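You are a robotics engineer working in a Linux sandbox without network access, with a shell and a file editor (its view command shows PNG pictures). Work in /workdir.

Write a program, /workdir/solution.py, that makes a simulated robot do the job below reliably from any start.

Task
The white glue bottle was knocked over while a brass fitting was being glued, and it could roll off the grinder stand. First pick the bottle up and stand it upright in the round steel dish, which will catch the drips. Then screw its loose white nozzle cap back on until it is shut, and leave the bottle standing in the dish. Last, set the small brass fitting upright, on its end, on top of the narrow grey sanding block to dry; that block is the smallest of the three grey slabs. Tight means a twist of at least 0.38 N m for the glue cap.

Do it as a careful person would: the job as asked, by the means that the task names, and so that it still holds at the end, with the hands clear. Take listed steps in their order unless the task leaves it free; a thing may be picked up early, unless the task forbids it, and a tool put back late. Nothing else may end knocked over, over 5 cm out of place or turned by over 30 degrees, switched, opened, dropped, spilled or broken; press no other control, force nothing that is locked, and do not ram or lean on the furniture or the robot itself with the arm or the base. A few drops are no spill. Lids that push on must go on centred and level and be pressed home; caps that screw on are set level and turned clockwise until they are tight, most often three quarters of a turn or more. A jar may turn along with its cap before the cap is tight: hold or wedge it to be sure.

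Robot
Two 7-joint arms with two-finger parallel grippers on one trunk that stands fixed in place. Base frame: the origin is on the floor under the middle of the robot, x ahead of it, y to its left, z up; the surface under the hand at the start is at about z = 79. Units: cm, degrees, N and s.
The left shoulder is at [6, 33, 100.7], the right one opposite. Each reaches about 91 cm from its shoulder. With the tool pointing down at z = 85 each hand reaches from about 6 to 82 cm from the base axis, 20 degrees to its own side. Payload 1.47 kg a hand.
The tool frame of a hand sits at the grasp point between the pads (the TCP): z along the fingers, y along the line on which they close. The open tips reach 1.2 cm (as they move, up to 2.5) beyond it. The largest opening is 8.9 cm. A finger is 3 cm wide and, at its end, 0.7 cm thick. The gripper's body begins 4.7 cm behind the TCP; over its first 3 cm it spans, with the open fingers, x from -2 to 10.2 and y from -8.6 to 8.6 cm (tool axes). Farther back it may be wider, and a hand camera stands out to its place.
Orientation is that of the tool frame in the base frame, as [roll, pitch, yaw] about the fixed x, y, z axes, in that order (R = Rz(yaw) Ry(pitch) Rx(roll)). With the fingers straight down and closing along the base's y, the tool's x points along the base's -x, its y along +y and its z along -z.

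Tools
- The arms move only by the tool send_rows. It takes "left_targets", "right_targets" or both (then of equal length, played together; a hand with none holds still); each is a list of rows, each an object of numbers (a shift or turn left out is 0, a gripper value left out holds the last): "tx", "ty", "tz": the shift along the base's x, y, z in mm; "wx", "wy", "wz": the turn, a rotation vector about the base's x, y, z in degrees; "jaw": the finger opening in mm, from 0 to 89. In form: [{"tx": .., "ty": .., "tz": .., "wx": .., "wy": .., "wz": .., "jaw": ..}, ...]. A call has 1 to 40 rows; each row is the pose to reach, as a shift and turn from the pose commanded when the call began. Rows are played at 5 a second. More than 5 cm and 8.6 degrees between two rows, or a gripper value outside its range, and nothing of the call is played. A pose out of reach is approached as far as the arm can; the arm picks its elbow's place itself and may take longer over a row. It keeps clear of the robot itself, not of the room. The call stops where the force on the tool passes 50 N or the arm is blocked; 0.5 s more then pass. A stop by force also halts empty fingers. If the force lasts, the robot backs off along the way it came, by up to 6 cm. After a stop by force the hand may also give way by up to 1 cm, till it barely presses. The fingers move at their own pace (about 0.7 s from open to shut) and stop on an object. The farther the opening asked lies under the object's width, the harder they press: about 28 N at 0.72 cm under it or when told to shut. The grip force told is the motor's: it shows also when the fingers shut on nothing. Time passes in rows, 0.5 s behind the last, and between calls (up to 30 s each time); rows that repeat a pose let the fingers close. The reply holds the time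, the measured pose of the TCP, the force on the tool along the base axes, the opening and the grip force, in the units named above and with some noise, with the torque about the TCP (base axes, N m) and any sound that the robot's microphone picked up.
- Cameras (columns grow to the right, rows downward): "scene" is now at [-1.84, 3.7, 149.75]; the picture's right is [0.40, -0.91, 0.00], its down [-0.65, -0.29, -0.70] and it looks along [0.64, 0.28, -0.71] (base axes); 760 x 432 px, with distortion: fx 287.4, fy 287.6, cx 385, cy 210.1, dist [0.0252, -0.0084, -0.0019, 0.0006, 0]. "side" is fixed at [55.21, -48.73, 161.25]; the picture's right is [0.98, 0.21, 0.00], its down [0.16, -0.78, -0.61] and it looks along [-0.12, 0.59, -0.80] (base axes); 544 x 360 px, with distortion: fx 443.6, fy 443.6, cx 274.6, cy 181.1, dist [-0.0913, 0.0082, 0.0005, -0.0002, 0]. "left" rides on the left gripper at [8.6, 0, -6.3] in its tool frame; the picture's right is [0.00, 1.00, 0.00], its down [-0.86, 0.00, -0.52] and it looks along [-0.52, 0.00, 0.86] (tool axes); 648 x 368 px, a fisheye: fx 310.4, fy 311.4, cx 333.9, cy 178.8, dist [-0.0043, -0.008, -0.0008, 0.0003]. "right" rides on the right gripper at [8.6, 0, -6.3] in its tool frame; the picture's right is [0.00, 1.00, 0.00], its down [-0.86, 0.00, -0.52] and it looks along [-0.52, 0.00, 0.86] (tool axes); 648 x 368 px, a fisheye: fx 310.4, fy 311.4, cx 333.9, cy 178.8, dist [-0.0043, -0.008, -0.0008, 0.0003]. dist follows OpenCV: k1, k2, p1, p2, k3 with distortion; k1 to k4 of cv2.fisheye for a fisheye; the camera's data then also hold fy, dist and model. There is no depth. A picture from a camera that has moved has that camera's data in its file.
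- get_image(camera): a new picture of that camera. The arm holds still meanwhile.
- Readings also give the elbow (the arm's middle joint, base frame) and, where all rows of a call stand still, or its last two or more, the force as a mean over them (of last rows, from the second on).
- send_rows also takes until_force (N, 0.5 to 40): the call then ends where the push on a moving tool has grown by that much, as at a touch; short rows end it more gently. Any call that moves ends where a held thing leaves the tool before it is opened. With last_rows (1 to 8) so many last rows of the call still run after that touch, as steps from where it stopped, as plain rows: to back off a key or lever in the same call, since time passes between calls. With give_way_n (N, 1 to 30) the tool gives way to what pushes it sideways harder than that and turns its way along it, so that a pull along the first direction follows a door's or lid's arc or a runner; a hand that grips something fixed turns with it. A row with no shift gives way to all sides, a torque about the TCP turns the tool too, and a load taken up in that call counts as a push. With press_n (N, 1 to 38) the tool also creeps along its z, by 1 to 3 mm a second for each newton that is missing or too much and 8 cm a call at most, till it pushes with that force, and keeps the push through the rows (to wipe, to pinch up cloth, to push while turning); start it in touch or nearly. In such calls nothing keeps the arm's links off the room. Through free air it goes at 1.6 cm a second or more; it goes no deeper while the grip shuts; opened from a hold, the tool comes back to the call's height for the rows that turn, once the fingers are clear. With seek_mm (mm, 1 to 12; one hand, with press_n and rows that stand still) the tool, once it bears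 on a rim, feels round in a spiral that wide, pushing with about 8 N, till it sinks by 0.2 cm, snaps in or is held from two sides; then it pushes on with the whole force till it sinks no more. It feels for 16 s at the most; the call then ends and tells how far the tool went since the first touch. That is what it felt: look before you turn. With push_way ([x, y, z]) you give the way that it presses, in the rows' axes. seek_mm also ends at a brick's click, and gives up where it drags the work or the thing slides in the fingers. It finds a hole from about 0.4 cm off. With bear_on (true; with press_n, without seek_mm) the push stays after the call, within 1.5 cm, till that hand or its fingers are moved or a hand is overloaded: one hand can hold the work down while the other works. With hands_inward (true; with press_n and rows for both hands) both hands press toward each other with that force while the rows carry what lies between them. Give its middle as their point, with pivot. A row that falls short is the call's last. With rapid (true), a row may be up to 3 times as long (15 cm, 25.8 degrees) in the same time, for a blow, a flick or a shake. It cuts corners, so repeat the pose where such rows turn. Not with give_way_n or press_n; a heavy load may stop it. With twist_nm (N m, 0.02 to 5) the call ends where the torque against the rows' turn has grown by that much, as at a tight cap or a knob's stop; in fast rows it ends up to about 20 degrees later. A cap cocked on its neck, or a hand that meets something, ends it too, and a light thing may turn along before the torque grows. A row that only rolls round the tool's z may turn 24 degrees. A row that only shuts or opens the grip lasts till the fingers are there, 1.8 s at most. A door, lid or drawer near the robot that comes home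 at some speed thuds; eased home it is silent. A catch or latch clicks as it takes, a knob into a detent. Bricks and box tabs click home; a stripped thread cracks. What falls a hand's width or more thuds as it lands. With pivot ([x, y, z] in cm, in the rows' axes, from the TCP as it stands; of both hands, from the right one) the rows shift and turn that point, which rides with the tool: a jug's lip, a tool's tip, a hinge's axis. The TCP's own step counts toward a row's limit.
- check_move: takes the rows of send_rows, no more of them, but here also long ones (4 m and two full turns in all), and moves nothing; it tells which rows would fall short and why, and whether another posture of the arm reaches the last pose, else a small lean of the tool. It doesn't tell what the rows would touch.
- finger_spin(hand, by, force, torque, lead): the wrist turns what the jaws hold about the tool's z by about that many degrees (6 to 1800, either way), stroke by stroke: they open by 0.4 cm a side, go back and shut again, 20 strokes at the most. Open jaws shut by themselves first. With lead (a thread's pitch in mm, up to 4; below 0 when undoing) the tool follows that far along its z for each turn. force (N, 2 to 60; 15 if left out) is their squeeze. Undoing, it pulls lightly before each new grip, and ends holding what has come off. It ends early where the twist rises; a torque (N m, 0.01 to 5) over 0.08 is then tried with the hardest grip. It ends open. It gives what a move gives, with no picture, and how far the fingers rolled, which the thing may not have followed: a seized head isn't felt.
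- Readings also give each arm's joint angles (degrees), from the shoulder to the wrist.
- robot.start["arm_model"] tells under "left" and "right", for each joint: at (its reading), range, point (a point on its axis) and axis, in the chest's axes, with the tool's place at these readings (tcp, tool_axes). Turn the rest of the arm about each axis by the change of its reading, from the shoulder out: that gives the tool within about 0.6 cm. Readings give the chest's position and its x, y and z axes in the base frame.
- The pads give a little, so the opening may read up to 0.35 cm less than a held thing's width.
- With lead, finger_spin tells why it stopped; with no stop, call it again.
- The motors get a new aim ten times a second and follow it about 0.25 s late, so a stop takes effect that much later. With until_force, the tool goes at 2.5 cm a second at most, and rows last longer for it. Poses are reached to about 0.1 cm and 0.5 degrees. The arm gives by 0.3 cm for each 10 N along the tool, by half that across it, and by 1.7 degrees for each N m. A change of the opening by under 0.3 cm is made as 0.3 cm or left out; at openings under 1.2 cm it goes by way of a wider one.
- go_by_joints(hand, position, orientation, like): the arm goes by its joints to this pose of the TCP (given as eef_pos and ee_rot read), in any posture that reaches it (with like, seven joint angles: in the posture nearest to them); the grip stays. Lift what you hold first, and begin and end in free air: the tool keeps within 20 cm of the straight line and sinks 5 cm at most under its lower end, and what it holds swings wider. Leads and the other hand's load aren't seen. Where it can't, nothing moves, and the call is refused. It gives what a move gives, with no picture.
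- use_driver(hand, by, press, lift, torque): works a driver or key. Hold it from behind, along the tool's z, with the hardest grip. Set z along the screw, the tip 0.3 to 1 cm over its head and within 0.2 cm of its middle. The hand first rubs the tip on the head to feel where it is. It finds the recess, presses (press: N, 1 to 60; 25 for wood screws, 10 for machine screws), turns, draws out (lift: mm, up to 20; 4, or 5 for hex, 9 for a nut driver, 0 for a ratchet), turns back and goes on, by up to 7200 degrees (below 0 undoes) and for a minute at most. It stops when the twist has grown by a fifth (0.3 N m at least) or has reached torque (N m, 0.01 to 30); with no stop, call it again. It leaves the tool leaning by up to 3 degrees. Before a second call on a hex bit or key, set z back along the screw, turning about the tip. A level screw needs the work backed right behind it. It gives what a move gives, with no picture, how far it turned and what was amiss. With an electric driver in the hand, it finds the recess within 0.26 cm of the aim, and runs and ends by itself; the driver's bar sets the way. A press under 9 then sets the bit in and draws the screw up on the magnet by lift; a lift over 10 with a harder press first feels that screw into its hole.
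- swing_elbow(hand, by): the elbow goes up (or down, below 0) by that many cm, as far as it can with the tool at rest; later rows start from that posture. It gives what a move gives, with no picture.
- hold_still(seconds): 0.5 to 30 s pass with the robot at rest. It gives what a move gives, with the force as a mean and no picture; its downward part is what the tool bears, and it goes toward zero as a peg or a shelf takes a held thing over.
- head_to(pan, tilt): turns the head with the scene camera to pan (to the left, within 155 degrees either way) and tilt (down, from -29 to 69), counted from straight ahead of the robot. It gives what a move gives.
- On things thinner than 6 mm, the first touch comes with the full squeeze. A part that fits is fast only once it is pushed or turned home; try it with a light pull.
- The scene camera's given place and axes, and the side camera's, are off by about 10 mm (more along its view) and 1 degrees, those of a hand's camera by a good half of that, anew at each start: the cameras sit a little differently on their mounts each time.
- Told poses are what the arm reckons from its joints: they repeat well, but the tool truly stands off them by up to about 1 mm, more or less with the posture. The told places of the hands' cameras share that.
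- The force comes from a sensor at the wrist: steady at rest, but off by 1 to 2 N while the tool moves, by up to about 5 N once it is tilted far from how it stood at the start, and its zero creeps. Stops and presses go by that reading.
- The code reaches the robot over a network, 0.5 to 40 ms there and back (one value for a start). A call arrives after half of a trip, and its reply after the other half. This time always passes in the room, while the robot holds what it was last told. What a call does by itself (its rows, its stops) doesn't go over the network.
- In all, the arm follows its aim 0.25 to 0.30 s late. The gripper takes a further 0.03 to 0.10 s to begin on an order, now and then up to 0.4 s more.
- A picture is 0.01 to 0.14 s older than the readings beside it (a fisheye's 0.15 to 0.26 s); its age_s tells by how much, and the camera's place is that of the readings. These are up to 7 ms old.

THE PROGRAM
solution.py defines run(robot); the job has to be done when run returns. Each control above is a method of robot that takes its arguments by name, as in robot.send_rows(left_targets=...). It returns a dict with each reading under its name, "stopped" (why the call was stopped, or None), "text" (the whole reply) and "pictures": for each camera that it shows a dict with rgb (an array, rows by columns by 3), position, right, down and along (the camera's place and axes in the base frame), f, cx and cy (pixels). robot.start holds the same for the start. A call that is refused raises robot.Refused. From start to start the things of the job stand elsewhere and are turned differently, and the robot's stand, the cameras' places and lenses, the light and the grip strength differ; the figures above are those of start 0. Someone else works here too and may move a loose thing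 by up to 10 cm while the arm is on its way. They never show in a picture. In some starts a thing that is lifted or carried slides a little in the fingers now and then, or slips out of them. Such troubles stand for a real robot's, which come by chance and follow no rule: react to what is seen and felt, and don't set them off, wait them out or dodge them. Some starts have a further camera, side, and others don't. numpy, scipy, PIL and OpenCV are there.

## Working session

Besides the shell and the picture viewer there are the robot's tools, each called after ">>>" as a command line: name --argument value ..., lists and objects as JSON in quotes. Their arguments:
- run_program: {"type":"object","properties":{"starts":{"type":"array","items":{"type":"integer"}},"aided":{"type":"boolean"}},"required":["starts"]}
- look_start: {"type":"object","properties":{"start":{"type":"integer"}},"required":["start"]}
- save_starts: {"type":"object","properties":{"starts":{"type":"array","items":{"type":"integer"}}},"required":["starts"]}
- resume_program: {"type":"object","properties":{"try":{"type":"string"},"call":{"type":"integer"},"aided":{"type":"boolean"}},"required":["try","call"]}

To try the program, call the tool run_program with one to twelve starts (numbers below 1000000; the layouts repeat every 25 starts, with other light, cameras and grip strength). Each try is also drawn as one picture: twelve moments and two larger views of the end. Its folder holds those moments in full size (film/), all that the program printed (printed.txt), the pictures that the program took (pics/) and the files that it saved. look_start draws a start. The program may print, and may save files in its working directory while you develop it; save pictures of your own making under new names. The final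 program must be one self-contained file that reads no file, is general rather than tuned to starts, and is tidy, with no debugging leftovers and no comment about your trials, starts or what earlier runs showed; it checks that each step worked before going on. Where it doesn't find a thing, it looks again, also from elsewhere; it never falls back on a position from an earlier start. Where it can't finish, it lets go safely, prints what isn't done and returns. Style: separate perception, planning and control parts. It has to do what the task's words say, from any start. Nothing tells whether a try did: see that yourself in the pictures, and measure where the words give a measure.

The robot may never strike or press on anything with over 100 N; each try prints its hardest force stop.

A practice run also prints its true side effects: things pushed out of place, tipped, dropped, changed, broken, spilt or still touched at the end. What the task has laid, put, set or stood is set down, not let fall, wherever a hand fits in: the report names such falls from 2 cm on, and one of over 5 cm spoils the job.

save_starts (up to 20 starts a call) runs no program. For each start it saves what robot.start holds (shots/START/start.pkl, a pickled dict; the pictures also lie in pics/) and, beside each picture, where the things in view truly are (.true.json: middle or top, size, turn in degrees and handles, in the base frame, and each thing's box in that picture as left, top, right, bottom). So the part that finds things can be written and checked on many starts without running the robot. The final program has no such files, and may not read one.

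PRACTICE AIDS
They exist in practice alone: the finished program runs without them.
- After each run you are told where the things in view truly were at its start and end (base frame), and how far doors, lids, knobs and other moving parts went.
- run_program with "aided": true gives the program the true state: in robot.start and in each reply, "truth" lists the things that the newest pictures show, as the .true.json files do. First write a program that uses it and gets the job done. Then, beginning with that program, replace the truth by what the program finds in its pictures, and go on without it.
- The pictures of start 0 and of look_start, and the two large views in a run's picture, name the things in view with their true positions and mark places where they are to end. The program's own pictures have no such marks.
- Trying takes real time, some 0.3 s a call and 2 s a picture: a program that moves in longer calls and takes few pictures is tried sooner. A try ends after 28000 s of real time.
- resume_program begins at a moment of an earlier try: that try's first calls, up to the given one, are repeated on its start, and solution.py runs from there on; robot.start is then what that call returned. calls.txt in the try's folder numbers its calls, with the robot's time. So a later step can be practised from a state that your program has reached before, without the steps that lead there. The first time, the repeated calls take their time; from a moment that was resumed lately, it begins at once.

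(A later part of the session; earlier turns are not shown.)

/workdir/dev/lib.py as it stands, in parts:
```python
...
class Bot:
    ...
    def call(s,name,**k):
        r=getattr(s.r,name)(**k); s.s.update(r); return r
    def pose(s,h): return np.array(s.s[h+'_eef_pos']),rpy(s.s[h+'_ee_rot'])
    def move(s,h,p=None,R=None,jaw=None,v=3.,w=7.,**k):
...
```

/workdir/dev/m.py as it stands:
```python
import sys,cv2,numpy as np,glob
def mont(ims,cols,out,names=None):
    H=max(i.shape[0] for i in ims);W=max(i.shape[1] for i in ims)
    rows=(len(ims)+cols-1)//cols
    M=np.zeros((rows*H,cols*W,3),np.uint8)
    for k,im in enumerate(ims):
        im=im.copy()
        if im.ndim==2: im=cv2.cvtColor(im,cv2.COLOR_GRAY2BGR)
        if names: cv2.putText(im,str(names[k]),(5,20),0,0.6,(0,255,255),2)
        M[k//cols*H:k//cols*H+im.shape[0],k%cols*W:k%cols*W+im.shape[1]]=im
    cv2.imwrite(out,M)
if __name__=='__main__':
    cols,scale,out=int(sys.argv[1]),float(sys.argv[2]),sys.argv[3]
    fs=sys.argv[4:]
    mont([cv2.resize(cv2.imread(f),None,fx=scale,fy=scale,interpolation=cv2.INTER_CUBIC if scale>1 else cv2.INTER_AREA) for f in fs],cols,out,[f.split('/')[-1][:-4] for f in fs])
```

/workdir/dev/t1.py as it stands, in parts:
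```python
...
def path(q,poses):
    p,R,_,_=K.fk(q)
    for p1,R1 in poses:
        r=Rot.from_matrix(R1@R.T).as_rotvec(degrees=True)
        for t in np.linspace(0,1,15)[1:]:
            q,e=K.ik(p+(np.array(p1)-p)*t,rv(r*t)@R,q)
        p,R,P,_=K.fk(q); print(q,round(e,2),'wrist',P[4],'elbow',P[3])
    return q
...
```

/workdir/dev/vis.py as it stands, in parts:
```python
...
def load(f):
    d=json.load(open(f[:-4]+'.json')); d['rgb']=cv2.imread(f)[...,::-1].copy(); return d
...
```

View /tmp/a.png

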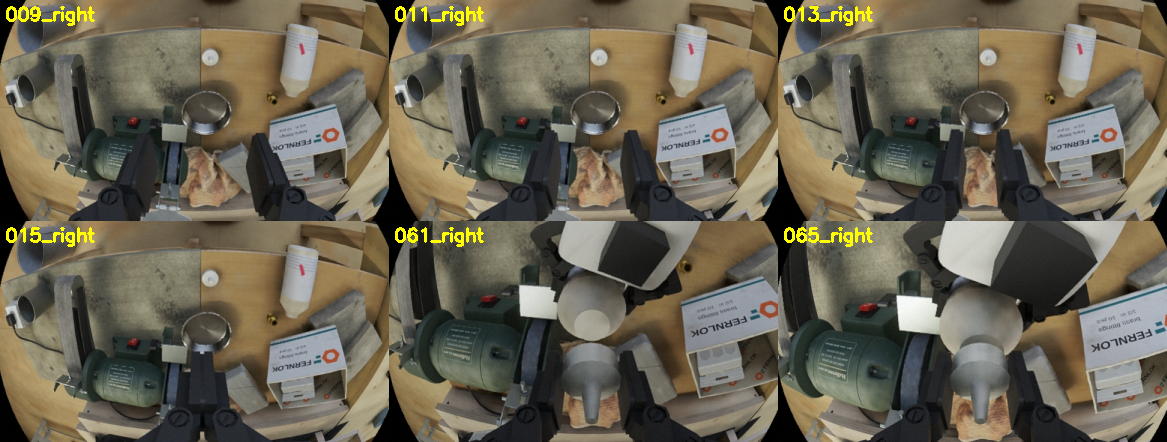

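```bash
cd /workdir; cat runs/009_start9/solution.py; tail -c 1500 runs/009_start9/printed.txt; tail -5 runs/009_start9/calls.txt | cut -c1-200; python3 dev/m.py 2 1.1 /tmp/a.png runs/004_start0/pics/0*_right.png >/dev/null; ls runs/004_start0/pics/*right.png
```

```text
import sys; sys.path.insert(0,'/workdir/dev')
from lib import *
np.set_printoptions(precision=0,suppress=True,linewidth=200)
VIEWS=[(35,-24,112,-20,-5),(36,-15,112,-10,-5),(37,-6,112,0,-5),(45,-3,111,0,18),(45,-11,112,-5,18),(43,-20,113,-12,18),(40,-10,110,-80,-5),(40,-6,110,-170,-30)]
def run(robot):
    b=Bot(robot); K={h:Kin(robot.start,h) for h in('left','right')}
    sg={'right':1,'left':-1}
    def park(h):
        s=sg[h]; p=np.array([22,-38*s,112.]); R=tool(-60*s,0)
        q,e=K[h].ik(p,R,[0,-35,0,130,0,65,-130] if h=='right' else [20,-35,0,130,0,65,-130],200)
        t=b.s['t']
        b.call('go_by_joints',hand=h,position=p.tolist(),orientation=Rot.from_matrix(R).as_euler('xyz',degrees=True).tolist(),like=q.tolist())
        print('park',q,e,b.s[h+'_joint angles'],b.s['t']-t)
    for h in('left','right'):
        p,R=b.pose(h); b.move(h,[min(p[0],33),p[1],max(p[2],108)],v=4); park(h)
    out=[]
    for h in('right','left'):
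        s=sg[h]
        for x,y,z,yaw,lean in VIEWS:
            q=np.array(b.s[h+'_joint angles']); p,R=b.pose(h); p1=np.array([x,y*s+(0 if s>0 else 4),z]); R1=tool(yaw*s,lean)
            r=Rot.from_matrix(R1@R.T).as_rotvec(degrees=True)
            for t in np.linspace(0,1,10)[1:]: q,e=K[h].ik(p+(p1-p)*t,rv(r*t)@R,q)
            b.move(h,p1,R1,v=4,w=8); b.call('hold_still',seconds=0.5)
            print(h,q,np.array(b.s[h+'_joint angles'])-q,round(e,2))
            out.append((h,b.pic(h),b.s.get('truth'),b.pose(h)))
        park(h)
    pickle.dump(out,open('survey.pkl','wb'))
0.] 0.0
right [  17.  -21.    9.  111.    6.   93. -144.] [ 1.  0. -0. -0. -0.  0.  0.] 0.02
right [  22.   -9.   15.  101.    5.   92. -143.] [ 0.  0. -0.  0. -0. -0.  0.] 0.02
right [  23.   -9.   18.  107.  -10.   68. -136.] [ 0.  0. -0. -0.  0.  0. -0.] 0.0
right [  20.  -18.   12.  114.   -8.   69. -141.] [ 0.  0. -0.  0. -0. -0. -0.] 0.01
right [  17.  -28.    6.  122.   -8.   72. -144.] [-1.  0.  1. -0.  1. -0. -0.] 0.02
right [  8. -16.  20. 111.  10.  83. -74.] [ 1.  0. -1. -0. -0.  0.  0.] 0.0
right [ -8. -40.  41. 131.  18.  53.  15.] [-1. -1.  1.  0.  1.  0. -0.] 0.0
park [  -6.  -58.   -5.  134.   -4.  105. -129.] 0.0001660907183834517 [-4.4, -58.5, -5.5, 133.5, -4.5, 104.9, -128.5] 3.5
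left [  24.  -31.  -11.  119.   -3.   96. -146.] [ 1. -0. -1.  0. -0. -0.  0.] 0.0
left [  30.  -24.   -6.  114.    1.   94. -145.] [ 0.  0. -0. -0. -0.  0.  0.] 0.02
left [  36.  -13.   -1.  105.    3.   92. -145.] [-0. -0. -0.  0. -0. -0. -0.] 0.02
left [  35.  -13.    3.  112.  -11.   67. -139.] [-0.  0.  0. -0.  0.  0. -0.] 0.0
left [  32.  -21.   -1.  118.  -12.   69. -142.] [-0. -0.  0.  0. -0. -0.  0.] 0.01
left [  27.  -31.   -6.  124.  -14.   73. -144.] [ 0.  0. -0. -0.  0.  0. -0.] 0.01
left [ 20. -18.   5. 114.   6.  83. -76.] [ 0. -0. -0.  0. -0. -0.  0.] 0.0
left [  1. -40.  30. 136.  12.  52.  15.] [-2. -1.  1.  0.  1.  0. -1.] 0.0
park [   6.  -60.   -9.  133.   -8.  106. -121.] 0.0018862410405515971 [5.3, -59.6, -9.0, 133.3, -8.0, 105.8, -121.6] 3.4000000000000057
50 51.2 s get_image
51 54.2 s send_rows
52 55.3 s hold_still
53 55.3 s get_image
54 58.7 s go_by_joints
runs/004_start0/pics/000_right.png
runs/004_start0/pics/006_right.png
runs/004_start0/pics/009_right.png
runs/004_start0/pics/012_right.png
runs/004_start0/pics/016_right.png
runs/004_start0/pics/019_right.png
runs/004_start0/pics/023_right.png
runs/004_start0/pics/026_right.png
runs/004_start0/pics/030_right.png
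runs/004_start0/pics/034_right.png
runs/004_start0/pics/037_right.png
runs/004_start0/pics/041_right.png
runs/004_start0/pics/044_right.png
runs/004_start0/pics/049_right.png
```

```bash
mkdir -p /workdir/src && cd /workdir && cat > src/1_models.py <<'EOF'
"""Stand the glue bottle in the dish, screw its cap on, and set the brass fitting on the sanding block.

The file has five parts: models, perception, planning, control, and the job that joins them.
Lengths are in cm, angles in degrees, forces in N, and places in the robot's base frame.
"""
import itertools
from dataclasses import dataclass

import cv2
import numpy as np
from scipy import ndimage
from scipy.optimize import least_squares
from scipy.spatial.transform import Rotation

# ======================================================================================
# Models: geometry, the things of the job, and the robot
# ======================================================================================

X, Y, Z = np.eye(3)
TOOL_DOWN = np.diag([-1.0, 1.0, -1.0])
SIDE = {"left": 1, "right": -1}
OTHER = {"left": "right", "right": "left"}
TABLE_Z = 79.0
FULL_OPENING = 8.9


class Setback(Exception):
    """A step did not work; the job looks again and tries anew."""


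def length(vectors):
    return np.linalg.norm(vectors, axis=-1)


def unit(vectors):
    return vectors / (length(vectors)[..., None] + 1e-12)


def rotation(rotvec):
    return cv2.Rodrigues(np.radians(np.asarray(rotvec, float)))[0]


def rotation_vector(matrix):
    return Rotation.from_matrix(matrix).as_rotvec(degrees=True)


def angle_between(a, b):
    return np.degrees(np.arctan2(length(np.cross(a, b)), a @ b))


def swing(a, b):
    """The smallest rotation vector that takes direction a to direction b."""
    axis = np.cross(a, b)
    return (unit(axis) if length(axis) > 1e-9 else X) * angle_between(a, b)


def heading(yaw):
    return rotation(yaw * Z) @ X


def bearing(vector):
    return np.degrees(np.arctan2(vector[1], vector[0]))


def tool_axes(yaw, lean=0.0):
    """Fingers down, camera on the side opposite to `yaw`; `lean` swings the fingertips toward `yaw`."""
    return rotation(yaw * Z) @ rotation(-lean * Y) @ TOOL_DOWN


class Pose:
    """A place `p` with axes `R`. Calling it maps points from its own frame to the outer one."""

    def __init__(self, p, R=np.eye(3)):
        self.p = np.array(p, float)
        self.R = R

    def __call__(self, points):
        return self.p + np.asarray(points, float) @ self.R.T

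    def __matmul__(self, other):
        return Pose(self(other.p), self.R @ other.R)

    @property
    def axis(self):
        return self.R[:, 2]

    @property
    def tilt(self):
        return angle_between(self.axis, Z)

    def inverse(self):
        return Pose(-self.p @ self.R, self.R.T)

    def shifted(self, shift):
        return Pose(self.p + shift, self.R)

    def turned(self, rotvec, about):
        turn = rotation(rotvec)
        return Pose(about + turn @ (self.p - about), turn @ self.R)


def capsule(a, b, radius):
    """A row of spheres (x, y, z, r) from a to b."""
    a, b = np.asarray(a, float), np.asarray(b, float)
    count = int(np.ceil(length(b - a) / radius)) + 1
    return np.c_[np.linspace(a, b, count), np.full(count, radius)]


def placed(spheres, pose):
    return np.c_[pose(spheres[:, :3]), spheres[:, 3]]


def finger_reach(opening):
    """How far the fingertips stand out beyond the TCP."""
    return np.interp(opening, [2.0, 4.0, 6.0, FULL_OPENING], [2.5, 2.35, 2.05, 1.2])


def gripper_spheres(opening):
    """The gripper with its camera as spheres in the tool frame."""
    tip = finger_reach(opening)
    parts = [capsule([0, 0, -10], [0, 0, -16], 4.2), capsule([5, 0, -12], [7.5, 0, -10], 2.2)]
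    for side in (-1, 1):
        pad = side * (opening / 2 + 0.5)
        parts += [capsule([x, pad, tip - 0.55], [x, pad + side * 0.2, tip - 4.5], 0.6) for x in (-1, 1)]
        parts += [capsule([0, pad + side * 1.0, tip - 5.5], [0, pad + side * 2.0, tip - 7.5], 1.7),
                  capsule([0, pad + side * 1.5, tip - 8.0], [0, side * 4.0, -10.5], 2.0),
                  [[0, side * 2.0, -9.5, 3.8], [-4.5, side * 1.3, -10.5, 2.9], [9.0, side * 0.8, -7.2, 2.7]]]
    return np.vstack(parts)


class Arm:
    """Kinematics of one arm, from the model that the robot gives."""

    def __init__(self, start, hand):
        model = start["arm_model"][hand]
        chest = Pose(start["chest position"], np.array(start["chest axes"]).T)
        self.zero = np.array(model["at"])
        self.limits = np.array(model["range"]).T
        self.points = chest(model["point"])
        self.axes = unit(np.array(model["axis"]) @ chest.R.T)
        self.tool = chest @ Pose(model["tcp"], np.array(model["tool_axes"]).T)

    def forward(self, joints):
        """The tool's pose, with a point on each joint's axis and those axes."""
        R, shift, points, axes = np.eye(3), np.zeros(3), [], []
        for point, axis, change in zip(self.points, self.axes, joints - self.zero):
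            points.append(R @ point + shift)
            axes.append(R @ axis)
            R = R @ rotation(axis * change)
            shift = points[-1] - R @ point
        return Pose(shift, R) @ self.tool, np.array(points), np.array(axes)

    def solve(self, goal, joints, rounds=8):
        """The joints nearest to the given ones that reach `goal`, or None."""
        for _ in range(rounds):
            tool, points, axes = self.forward(joints)
            miss = np.r_[goal.p - tool.p, 20 * cv2.Rodrigues(goal.R @ tool.R.T)[0].ravel()]
            if length(miss) < 0.1:
                return joints
            jacobian = np.vstack([np.cross(axes, tool.p - points).T, 20 * axes.T])
            step = jacobian.T @ np.linalg.solve(jacobian @ jacobian.T + np.eye(6), miss)
            joints = np.clip(joints + np.degrees(step) * min(1, 0.3 / np.abs(step).max()), *self.limits)
        return None

    def link_spheres(self, joints):
        """The arm from above the elbow to the flange as spheres."""
        tool, points, axes = self.forward(joints)
        shoulder, elbow, wrist = points[0], points[3], points[4]
        bend = wrist - axes[4] * ((wrist - elbow) @ axes[4])
        return np.vstack([capsule((shoulder + elbow) / 2, elbow, 7.0), capsule(bend, wrist, 5.5),
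                          capsule(wrist - 2.5 * axes[5], wrist + 2.5 * axes[5], 5.0),
                          capsule(tool([0, 0, -25]), tool([0, 0, -18]), 4.6)])


EOF
cat > /tmp/survey_tail.py <<'EOF'
import pickle,sys
sys.path.insert(0,'/workdir/dev')
from lib import Bot
VIEWS=[(35,26,112,20,-5),(36,18,112,10,-5),(37,10,112,0,-5),(37,2,111,0,-5),(44,-1,115,0,28),(44,6,116,0,28),(44,13,116,5,28),(44,20,116,10,28),(40,10,110,80,-5),(40,6,110,170,-30)]
def run(robot):
    b=Bot(robot); K={h:Arm(robot.start,h) for h in SIDE}
    def park(h):
        s=SIDE[h]; g=Pose([22,38*s,112.],tool_axes(60*s))
        q=K[h].solve(g,np.array([0,-58,-5,134,-5,105,-125.]),100)
        b.call('go_by_joints',hand=h,position=g.p.tolist(),orientation=Rotation.from_matrix(g.R).as_euler('xyz',degrees=True).tolist(),like=q.tolist())
    for h in SIDE:
        p,R=b.pose(h); b.move(h,[min(p[0],33),p[1],max(p[2],108)],v=4,jaw=0); park(h)
    out=[]
    for h in('right','left'):
        s=SIDE[h]
        for x,y,z,yaw,lean in VIEWS:
            p1=np.array([x,y*s,z])
            b.move(h,p1,tool_axes(yaw*s,lean),v=4,w=8); b.call('hold_still',seconds=0.5)
            if length(b.pose(h)[0]-p1)>0.5: print(h,p1,b.pose(h)[0])
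            pic=b.pic(h)
            out.append((h,pic,{k:v for k,v in b.s.items() if k not in('pictures','text')}))
        park(h)
    pickle.dump(out,open('survey.pkl','wb'))
EOF
cat src/1_models.py /tmp/survey_tail.py > solution.py
```

```text
(no output)
```

>>> run_program --starts '[19,8,2,21]' --aided true

```text
start 19: the program ran to its end; ended at 68 s after 66 calls; force stops 0; side effects: none; picture: runs/011_start19/film.png
truly, at the start (base frame, cm): wood glue bottle middle [39.3, 5.1, 82.6], turned -90.0 degrees; steel parts dish middle [39.5, -28.7, 81.1], turned 72.0 degrees; brass fitting middle [50.0, 1.0, 80.6], turned -90.0 degrees; grey sanding block middle [73.1, -3.4, 84.0], turned -145.0 degrees; eye shield middle [62.0, -23.4, 106.1], turned to 0.0 degrees (shut 100.0, open 0.0); tool rest middle [53.6, -23.5, 88.0], slid to 0.0 (shut 0.0, open 2.2); tool rest clamp knob middle [52.7, -27.1, 87.1], turned to 180.0 degrees (shut 0.0, open 180.0); fittings box middle [60.2, 11.6, 89.0], turned -57.0 degrees; belt roller middle [37.9, -45.3, 87.9], turned to 0.0 degrees (shut 0.0, open 360.0); grinding wheel middle [64.2, -23.7, 89.7], turned to 0.0 degrees (shut 0.0, open 360.0); glue cap middle [40.0, -15.0, 81.1], turned -90.0 degrees; grinder switch middle [55.7, -34.5, 82.1], turned to -14.0 degrees (shut -14.0, open 14.0); clear fittings pack middle [66.1, 11.1, 86.8], turned -57.0 degrees; concrete paver middle [57.4, 28.7, 81.5], turned -57.0 degrees; grey lapping stone middle [63.5, 32.7, 85.5], turned -31.0 degrees; wide pine packer middle [73.2, -3.2, 80.5], turned -145.0 degrees
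truly, at the end (base frame, cm): wood glue bottle middle [39.3, 5.1, 82.6], turned -90.0 degrees; steel parts dish middle [39.5, -28.7, 81.1], turned 72.0 degrees; brass fitting middle [50.0, 1.0, 80.6], turned -90.0 degrees; grey sanding block middle [73.1, -3.4, 84.0], turned -145.0 degrees; belt roller middle [37.9, -45.3, 87.9], turned to 0.0 degrees (shut 0.0, open 360.0); tool rest clamp knob middle [52.7, -27.1, 87.1], turned to 180.0 degrees (shut 0.0, open 180.0); rusty steel wedge middle [51.5, 59.0, 90.7], turned -12.0 degrees; tool rest middle [53.6, -23.5, 88.0], slid to 0.0 (shut 0.0, open 2.2); eye shield middle [62.0, -23.4, 106.1], turned to 0.0 degrees (shut 100.0, open 0.0); glue cap middle [40.0, -15.0, 81.1], turned -90.0 degrees; quench pot middle [42.0, -65.0, 83.5], turned -90.0 degrees
truly, parts that move: eye shield turns from 100 (shut) to 0 (open) degrees: 0 at the start, 0 to 0 on the way, 0 at the end; tool rest slides from 0 (shut) to 22 (open) mm: 0 at the start, 0 to 0 on the way, 0 at the end; tool rest clamp knob turns from 0 (shut) to 180 (open) degrees: 180 at the start, 180 to 180 on the way, 180 at the end; belt roller turns from 0 (shut) to 360 (open) degrees: 0 at the start, 0 to 0 on the way, 0 at the end; grinding wheel turns from 0 (shut) to 360 (open) degrees: 0 at the start, 0 to 0 on the way, 0 at the end; grinder switch turns from -14 (shut) to 14 (open) degrees: -14 at the start, -14 to -14 on the way, -14 at the end

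start 8: the program ran to its end; ended at 69 s after 66 calls; force stops 0; side effects: none; picture: runs/011_start8/film.png
truly, at the start (base frame, cm): wood glue bottle middle [34.3, 5.1, 82.6], turned -90.0 degrees; steel parts dish middle [44.8, -15.5, 81.1], turned -7.0 degrees; brass fitting middle [45.0, 1.0, 80.6], turned -90.0 degrees; grey sanding block middle [68.1, -3.4, 84.0], turned -145.0 degrees; eye shield middle [57.0, -23.4, 106.1], turned to 0.0 degrees (shut 100.0, open 0.0); tool rest middle [48.6, -23.5, 88.0], slid to 0.0 (shut 0.0, open 2.2); tool rest clamp knob middle [47.7, -27.1, 87.1], turned to 180.0 degrees (shut 0.0, open 180.0); grinding wheel middle [59.2, -23.7, 89.7], turned to 0.0 degrees (shut 0.0, open 360.0); glue cap middle [35.0, -15.0, 81.1], turned -90.0 degrees; fittings box middle [55.2, 11.6, 89.0], turned -57.0 degrees; grinder switch middle [50.7, -34.5, 82.1], turned to -14.0 degrees (shut -14.0, open 14.0); clear fittings pack middle [61.1, 11.1, 86.8], turned -57.0 degrees; concrete paver middle [52.4, 28.7, 81.5], turned -57.0 degrees; belt roller middle [32.9, -45.3, 87.9], turned to 0.0 degrees (shut 0.0, open 360.0); orange rag middle [72.4, -15.2, 83.1], its own corners [[63.6, -10.3, 79.5], [62.3, -19.6, 79.2], [83.5, -23.3, 80.3], [82.2, -2.5, 81.0]], 49% lying open; grey lapping stone middle [58.5, 32.7, 85.5], turned -31.0 degrees
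truly, at the end (base frame, cm): wood glue bottle middle [34.3, 5.1, 82.6], turned -90.0 degrees; steel parts dish middle [44.8, -15.5, 81.1], turned -7.0 degrees; brass fitting middle [45.0, 1.0, 80.6], turned -90.0 degrees; grey sanding block middle [68.1, -3.4, 84.0], turned -145.0 degrees; belt roller middle [32.9, -45.3, 87.9], turned to 0.0 degrees (shut 0.0, open 360.0); tool rest clamp knob middle [47.7, -27.1, 87.1], turned to 180.0 degrees (shut 0.0, open 180.0); rusty steel wedge middle [46.5, 59.0, 90.7], turned -12.0 degrees; eye shield middle [57.0, -23.4, 106.1], turned to 0.0 degrees (shut 100.0, open 0.0); tool rest middle [48.6, -23.5, 88.0], slid to 0.0 (shut 0.0, open 2.2); glue cap middle [35.0, -15.0, 81.1], turned -90.0 degrees; grinder switch middle [50.7, -34.5, 82.1], turned to -14.0 degrees (shut -14.0, open 14.0); quench pot middle [37.0, -65.0, 83.5], turned -90.0 degrees; concrete paver middle [52.4, 28.7, 81.5], turned -57.0 degrees
truly, parts that move: eye shield turns from 100 (shut) to 0 (open) degrees: 0 at the start, 0 to 0 on the way, 0 at the end; tool rest slides from 0 (shut) to 22 (open) mm: 0 at the start, 0 to 0 on the way, 0 at the end; tool rest clamp knob turns from 0 (shut) to 180 (open) degrees: 180 at the start, 180 to 180 on the way, 180 at the end; grinding wheel turns from 0 (shut) to 360 (open) degrees: 0 at the start, 0 to 0 on the way, 0 at the end; grinder switch turns from -14 (shut) to 14 (open) degrees: -14 at the start, -14 to -14 on the way, -14 at the end; belt roller turns from 0 (shut) to 360 (open) degrees: 0 at the start, 0 to 0 on the way, 0 at the end

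start 2: the program ran to its end; ended at 68 s after 66 calls; force stops 0; side effects: none; picture: runs/011_start2/film.png
truly, at the start (base frame, cm): wood glue bottle middle [44.3, 10.1, 82.6], turned -90.0 degrees; steel parts dish middle [60.3, -6.7, 81.1], turned 90.0 degrees; brass fitting middle [55.0, 6.0, 80.6], turned -90.0 degrees; grey sanding block middle [78.2, 1.6, 84.0], turned -145.0 degrees; concrete paver middle [62.4, 33.7, 81.5], turned -57.0 degrees; fittings box middle [65.2, 16.6, 89.0], turned -57.0 degrees; grey lapping stone middle [68.5, 37.7, 85.5], turned -31.0 degrees; glue cap middle [45.0, -10.0, 81.1], turned -90.0 degrees; eye shield middle [67.0, -18.4, 106.1], turned to 0.0 degrees (shut 100.0, open 0.0); tool rest middle [58.6, -18.5, 88.0], slid to 0.0 (shut 0.0, open 2.2); clear fittings pack middle [71.1, 16.1, 86.8], turned -57.0 degrees; tool rest clamp knob middle [57.7, -22.1, 87.1], turned to 180.0 degrees (shut 0.0, open 180.0); rusty steel wedge middle [56.5, 64.0, 90.7], turned -12.0 degrees; belt roller middle [42.9, -40.3, 87.9], turned to 0.0 degrees (shut 0.0, open 360.0); grinding wheel middle [69.2, -18.7, 89.7], turned to 0.0 degrees (shut 0.0, open 360.0); grinder switch middle [60.7, -29.5, 82.1], turned to -14.0 degrees (shut -14.0, open 14.0)
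truly, at the end (base frame, cm): wood glue bottle middle [44.3, 10.1, 82.6], turned -90.0 degrees; steel parts dish middle [60.3, -6.7, 81.1], turned 90.0 degrees; brass fitting middle [55.0, 6.0, 80.6], turned -90.0 degrees; grey sanding block middle [78.2, 1.6, 84.0], turned -145.0 degrees; belt roller middle [42.9, -40.3, 87.9], turned to 0.0 degrees (shut 0.0, open 360.0); quench pot middle [47.0, -60.0, 83.5], turned -90.0 degrees
truly, parts that move: eye shield turns from 100 (shut) to 0 (open) degrees: 0 at the start, 0 to 0 on the way, 0 at the end; tool rest slides from 0 (shut) to 22 (open) mm: 0 at the start, 0 to 0 on the way, 0 at the end; tool rest clamp knob turns from 0 (shut) to 180 (open) degrees: 180 at the start, 180 to 180 on the way, 180 at the end; belt roller turns from 0 (shut) to 360 (open) degrees: 0 at the start, 0 to 0 on the way, 0 at the end; grinding wheel turns from 0 (shut) to 360 (open) degrees: 0 at the start, 0 to 0 on the way, 0 at the end; grinder switch turns from -14 (shut) to 14 (open) degrees: -14 at the start, -14 to -14 on the way, -14 at the end

start 21: the program ran to its end; ended at 69 s after 66 calls; force stops 0; side effects: none; picture: runs/011_start21/film.png
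truly, at the start (base frame, cm): wood glue bottle middle [39.3, 10.1, 82.6], turned -90.0 degrees; steel parts dish middle [49.7, -11.9, 81.1], turned 97.0 degrees; brass fitting middle [50.0, 6.0, 80.6], turned -90.0 degrees; grey sanding block middle [73.2, 1.6, 84.0], turned -145.0 degrees; eye shield middle [62.0, -18.4, 106.1], turned to 0.0 degrees (shut 100.0, open 0.0); tool rest middle [53.6, -18.5, 88.0], slid to 0.0 (shut 0.0, open 2.2); tool rest clamp knob middle [52.7, -22.1, 87.1], turned to 180.0 degrees (shut 0.0, open 180.0); belt roller middle [37.9, -40.3, 87.9], turned to 0.0 degrees (shut 0.0, open 360.0); grinding wheel middle [64.2, -18.7, 89.7], turned to 0.0 degrees (shut 0.0, open 360.0); glue cap middle [40.0, -10.0, 81.1], turned -90.0 degrees; grinder switch middle [55.7, -29.5, 82.1], turned to -14.0 degrees (shut -14.0, open 14.0); fittings box middle [60.2, 16.6, 89.0], turned -57.0 degrees; clear fittings pack middle [66.1, 16.1, 86.8], turned -57.0 degrees; concrete paver middle [57.4, 33.7, 81.5], turned -57.0 degrees; orange rag middle [77.4, -10.2, 83.1], its own corners [[68.6, -5.3, 79.5], [67.3, -14.6, 79.2], [88.5, -18.3, 80.3], [87.2, 2.5, 81.0]], 49% lying open; grey lapping stone middle [63.5, 37.7, 85.5], turned -31.0 degrees
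truly, at the end (base frame, cm): wood glue bottle middle [39.3, 10.1, 82.6], turned -90.0 degrees; steel parts dish middle [49.7, -11.9, 81.1], turned 97.0 degrees; brass fitting middle [50.0, 6.0, 80.6], turned -90.0 degrees; grey sanding block middle [73.2, 1.6, 84.0], turned -145.0 degrees; belt roller middle [37.9, -40.3, 87.9], turned to 0.0 degrees (shut 0.0, open 360.0); quench pot middle [42.0, -60.0, 83.5], turned -90.0 degrees; tool rest clamp knob middle [52.7, -22.1, 87.1], turned to 180.0 degrees (shut 0.0, open 180.0); rusty steel wedge middle [51.5, 64.0, 90.7], turned -12.0 degrees; tool rest middle [53.6, -18.5, 88.0], slid to 0.0 (shut 0.0, open 2.2); eye shield middle [62.0, -18.4, 106.1], turned to 0.0 degrees (shut 100.0, open 0.0)
truly, parts that move: eye shield turns from 100 (shut) to 0 (open) degrees: 0 at the start, 0 to 0 on the way, 0 at the end; tool rest slides from 0 (shut) to 22 (open) mm: 0 at the start, 0 to 0 on the way, 0 at the end; tool rest clamp knob turns from 0 (shut) to 180 (open) degrees: 180 at the start, 180 to 180 on the way, 180 at the end; belt roller turns from 0 (shut) to 360 (open) degrees: 0 at the start, 0 to 0 on the way, 0 at the end; grinding wheel turns from 0 (shut) to 360 (open) degrees: 0 at the start, 0 to 0 on the way, 0 at the end; grinder switch turns from -14 (shut) to 14 (open) degrees: -14 at the start, -14 to -14 on the way, -14 at the end
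```

```bash
cd /workdir && cat > src/2a_views.py <<'EOF'
# ======================================================================================
# Perception: cameras, the relief of the bench, and finding the things
# ======================================================================================

class View:
    """One picture of a hand camera, with the means to go between pixels and places."""

    def __init__(self, hand, picture, tool, opening, mount):
        axes = np.array([picture[name] for name in ("right", "down", "along")]).T
        self.hand = hand
        self.tool = tool
        self.told = Pose(picture["position"], Rotation.from_matrix(axes).as_matrix())
        self.focal = np.array([picture["f"], picture["fy"]])
        self.centre = np.array([picture["cx"], picture["cy"]])
        self.lens = np.r_[picture["dist"][::-1], 1.0]
        self.rgb = np.ascontiguousarray(picture["rgb"], np.uint8)
        self.smooth = cv2.GaussianBlur(self.rgb.astype(np.float32), (0, 0), 0.7)
        self.remount(mount)
        self.clear = (length(self.pixels() - self.centre) < 1.02 * self.focal[0]).astype(np.uint8)
        self.hide_fingers(opening)

    def remount(self, mount):
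        """Correct the told camera pose by `mount`: a turn and a shift in the camera's own axes."""
        self.pose = self.told @ Pose(mount[3:], rotation(mount[:3]))

    def pixels(self):
        return np.indices(self.rgb.shape[:2])[::-1].transpose(1, 2, 0)

    def project(self, points):
        local = (points - self.pose.p) @ self.pose.R
        radius = length(local[..., :2]) + 1e-9
        angle = np.arctan2(radius, local[..., 2])
        bent = angle * np.polyval(self.lens, np.minimum(angle, 1.3) ** 2)
        return local[..., :2] * (bent / radius)[..., None] * self.focal + self.centre

    def own_rays(self, pixels):
        """Directions of pixels in the camera's own axes."""
        offset = (pixels - self.centre) / self.focal
        angle = bent = length(offset)
        for _ in range(5):
            angle = bent / np.polyval(self.lens, angle ** 2)
        return np.concatenate([unit(offset) * np.sin(angle)[..., None], np.cos(angle)[..., None]], -1)

    def sees(self, points):
        """Which of the points fall on the unhidden part of the picture."""
        column, row = np.moveaxis(np.rint(self.project(points)).astype(int), -1, 0)
        rows, columns = self.clear.shape
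        inside = (row >= 0) & (row < rows) & (column >= 0) & (column < columns)
        return inside & (self.clear[row * inside, column * inside] > 0)

    def hide(self, points):
        """Mark the outline of a convex body as hidden."""
        cv2.fillConvexPoly(self.clear, cv2.convexHull(np.rint(self.project(points)).astype(np.int32)), 0)

    def hide_fingers(self, opening):
        tip = finger_reach(opening)
        for side in (-1, 1):
            for inner, outer, far, near in ((-0.1, 1.3, 0.2, -3), (-0.1, 1.7, -3, -6), (-0.9, 3.0, -4.3, -8)):
                across = side * (opening / 2 + np.array([inner, outer]))
                self.hide(self.tool(list(itertools.product((-1.7, 1.7), across, (tip + far, tip + near)))))

    def hide_spheres(self, spheres):
        ring = np.array([heading(yaw) for yaw in range(0, 360, 45)])
        for centre, radius in zip(spheres[:, :3], spheres[:, 3]):
            ray = centre - self.pose.p
            if angle_between(ray, self.pose.axis) < 80:
                self.hide(centre + 1.1 * radius * ring @ rotation(swing(Z, ray)).T)


def sample(image, pixels, mode=cv2.INTER_LINEAR):
    return cv2.remap(image, pixels.astype(np.float32), None, mode)


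def calibrate(views):
    """The mount error of one camera: features must meet in space, most of them on the table."""
    sift = cv2.SIFT_create(contrastThreshold=0.015)
    features = []
    for view in views:
        mask = cv2.erode(view.clear, np.ones((11, 11), np.uint8))
        points, marks = sift.detectAndCompute(cv2.cvtColor(view.rgb, cv2.COLOR_RGB2GRAY), mask)
        if len(points) > 20:
            features.append((view, view.own_rays(np.array([point.pt for point in points]) - 0.25), marks))
    matches = []
    for (a, rays_a, marks_a), (b, rays_b, marks_b) in itertools.combinations(features, 2):
        pairs = np.array([(best.queryIdx, best.trainIdx) for best, second
                          in cv2.BFMatcher().knnMatch(marks_a, marks_b, 2) if best.distance < 0.7 * second.distance])
        if len(pairs) > 8 and length(a.told.p - b.told.p) > 3:
            matches.append((a, rays_a[pairs[:, 0]], b, rays_b[pairs[:, 1]]))

    def misfit(mount, table_weight):
        for view in views:
            view.remount(mount)
        terms = [0.7 * mount]
        for a, rays_a, b, rays_b in matches:
            rays_a, rays_b = rays_a @ a.pose.R.T, rays_b @ b.pose.R.T
            plane_a, plane_b = (np.cross(b.pose.p - a.pose.p, rays) for rays in (rays_a, rays_b))
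            across = np.cross(rays_a, rays_b)
            distance = (plane_b * across).sum(1) / (across ** 2).sum(1)
            terms += [a.focal[0] * (plane_a * rays_b).sum(1) / np.hypot(length(plane_a), length(plane_b)),
                      table_weight * (a.pose.p[2] + distance * rays_a[:, 2] - TABLE_Z)]
        return np.concatenate(terms)

    mount = np.zeros(6)
    for scale, table_weight in ((3.0, 0), (1.0, 0), (0.4, 2)):
        mount = least_squares(misfit, mount, args=(table_weight,), loss="cauchy", f_scale=scale, max_nfev=40).x
    for view in views:
        view.remount(mount)
    return mount


def stereo_ranges(view, partner, rays):
    """The distance along each of the view's rays, by matching within the planes that hold both cameras."""
    per_radian, disparities = 300, 160
    base = partner.pose.p - view.pose.p
    normal = unit(np.cross(view.pose.axis, base))
    axes = np.array([unit(base), normal, np.cross(unit(base), normal)])
    local = rays @ axes.T
    along, around = np.arcsin(local[..., 0].clip(-1, 1)), np.arctan2(local[..., 1], local[..., 2])
    origin = np.array([along.min() - disparities / per_radian, around.min()])
    a, b = np.meshgrid(np.arange(origin[0], along.max(), 1 / per_radian),
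                       np.arange(origin[1], around.max(), 1 / per_radian))
    directions = np.dstack([np.sin(a), np.cos(a) * np.sin(b), np.cos(a) * np.cos(b)]) @ axes
    images, clear = [], []
    for each in (view, partner):
        pixels = each.project(each.pose.p + directions)
        images.append(sample((255 * (each.smooth / 255) ** 0.7).astype(np.uint8), pixels))
        clear.append(sample(each.clear, pixels, cv2.INTER_NEAREST) > 0)
    matcher = cv2.StereoSGBM_create(0, disparities, 3, P1=150, P2=1200, disp12MaxDiff=1, uniquenessRatio=10,
                                    speckleWindowSize=120, speckleRange=2, preFilterCap=31,
                                    mode=cv2.STEREO_SGBM_MODE_HH4)
    shift = matcher.compute(*images).astype(np.float32) / 16
    source = (np.arange(shift.shape[1]) - shift).clip(0, shift.shape[1] - 1).astype(int)
    shift[~clear[0] | ~np.take_along_axis(clear[1], source, 1)] = 0
    parallax = sample(shift, (np.dstack([along, around]) - origin) * per_radian, cv2.INTER_NEAREST) / per_radian
    return np.where(parallax > 0.01, length(base) * np.cos(along - parallax) / np.sin(parallax.clip(0.01)), np.nan)


class Grid:
    """Square cells over a level rectangle."""

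    def __init__(self, low, high, step):
        self.low, self.step = np.array(low, float), step
        self.shape = tuple(np.rint((np.array(high) - self.low) / step).astype(int) + 1)
        self.xy = self.low + step * np.indices(self.shape).transpose(1, 2, 0)

    def points(self, z):
        return np.dstack([self.xy, np.broadcast_to(z, self.shape)])

    def cells(self, points):
        cells = np.rint((points[..., :2] - self.low) / self.step).astype(int).clip(0, np.array(self.shape) - 1)
        return cells[..., 0], cells[..., 1]


BENCH = Grid((24, -66), (100, 60), 0.5)


def measure_relief(views):
    """The height of the topmost surface over each cell of BENCH; NaN where nothing was seen."""
    def remoteness(a, b):
        apart = length(a.pose.p - b.pose.p)
        return apart + 15 * length(a.pose.axis - b.pose.axis) + 100 * (apart < 3)

    scans, cloud = [], []
    for view in views:
        rays = view.own_rays(view.pixels()) @ view.pose.R.T
        for partner in sorted(views, key=lambda other: remoteness(view, other))[:2]:
            if remoteness(view, partner) < 20:
                ranges = stereo_ranges(view, partner, rays).astype(np.float32)
                scans.append((view, ranges))
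                points = (view.pose.p + rays * ranges[..., None])[::2, ::2].reshape(-1, 3)
                cloud.append(points[((points > [*BENCH.low, TABLE_Z - 1]) & (points < [*BENCH.xy[-1, -1], 130])).all(1)])
    cloud = np.concatenate(cloud)
    cloud = cloud[np.unique(np.floor(cloud / 0.4) @ [1, 1e3, 1e6], return_index=True)[1]]
    support, conflict = np.zeros((2, len(cloud)))
    for view, ranges in scans:
        seen = view.sees(cloud)
        column, row = np.rint(view.project(cloud[seen])).astype(int).T
        beyond = ranges[row, column] - length(cloud[seen] - view.pose.p)
        support[seen] += np.abs(beyond) < 0.6
        conflict[seen] += beyond > 1.5
    cloud = cloud[(support >= 3) & (support > conflict)]
    relief = np.full(BENCH.shape, np.nan)
    np.fmax.at(relief, BENCH.cells(cloud), cloud[:, 2])
    return relief


EOF
cat > dev/common.py <<'EOF'
import sys,glob,pickle,time,os,json
sys.path.insert(0,'/workdir/dev')
from m import mont
exec(''.join(open(f).read() for f in sorted(glob.glob('/workdir/src/*.py'))))
np.set_printoptions(precision=2,suppress=True,linewidth=200)
def rpy(a): return Rotation.from_euler('xyz',a,degrees=True).as_matrix()
def survey(run,cal=True):
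    S=pickle.load(open(f'/workdir/runs/{run}/survey.pkl','rb')); V=[]; T={}
    for h,pic,st in S:
        V.append(View(h,pic,Pose(st[h+'_eef_pos'],rpy(st[h+'_ee_rot'])),st[h+'_width'],np.zeros(6)))
        T.update({t['name']:t for t in st['truth']})
    f=f'/workdir/runs/{run}/cal.pkl'
    if not os.path.exists(f):
        t=time.time(); M={h:calibrate([v for v in V if v.hand==h]) for h in SIDE}; t1=time.time()
        H=measure_relief(V); print(run,M,t1-t,time.time()-t1); pickle.dump((M,H),open(f,'wb'))
    M,H=pickle.load(open(f,'rb'))
    for v in V: v.remount(M[v.hand])
    return V,H,T
def hm(H,k=3):
    im=cv2.applyColorMap(np.clip((np.nan_to_num(H)-78)*7,0,255).astype(np.uint8),cv2.COLORMAP_TURBO); im[np.isnan(H)]=0
    return cv2.resize(im[::-1,::-1],None,fx=k,fy=k,interpolation=0)
RUNS=['011_start19','011_start8','011_start2','011_start21']
EOF
cat > /tmp/t.py <<'EOF'
exec(open('/workdir/dev/common.py').read())
ims=[]
for r in RUNS:
    V,H,T=survey(r); ims.append(hm(H))
for k in (5,14):
    v=V[k]; im=v.rgb[...,::-1].copy(); im[...,2][v.clear==0]=120; ims.append(im)
mont(ims,2,'/tmp/a.png')
EOF
python3 /tmp/t.py
```

```text
011_start19 {'left': array([-0.36, -0.09, -0.16, -0.48, -0.15, -1.  ]), 'right': array([-0.27,  0.07, -0.12,  0.14, -0.18,  0.01])} 6.724203109741211 26.736314296722412
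011_start8 {'left': array([-0.15,  0.51,  0.45, -0.06,  0.54, -0.36]), 'right': array([ 0.83,  0.4 ,  0.47,  0.17, -0.49, -0.62])} 4.952211856842041 23.29230284690857
011_start2 {'left': array([-0.83, -0.26, -0.03,  0.2 ,  0.32, -0.41]), 'right': array([-0.08, -0.08, -0.41,  0.12,  0.31,  0.15])} 6.152513027191162 23.57949709892273
011_start21 {'left': array([-0.13,  0.64, -0.11,  0.36, -0.34,  0.22]), 'right': array([ 0.34,  0.01,  0.16, -0.1 , -0.21,  0.25])} 5.011943340301514 32.55664920806885
```

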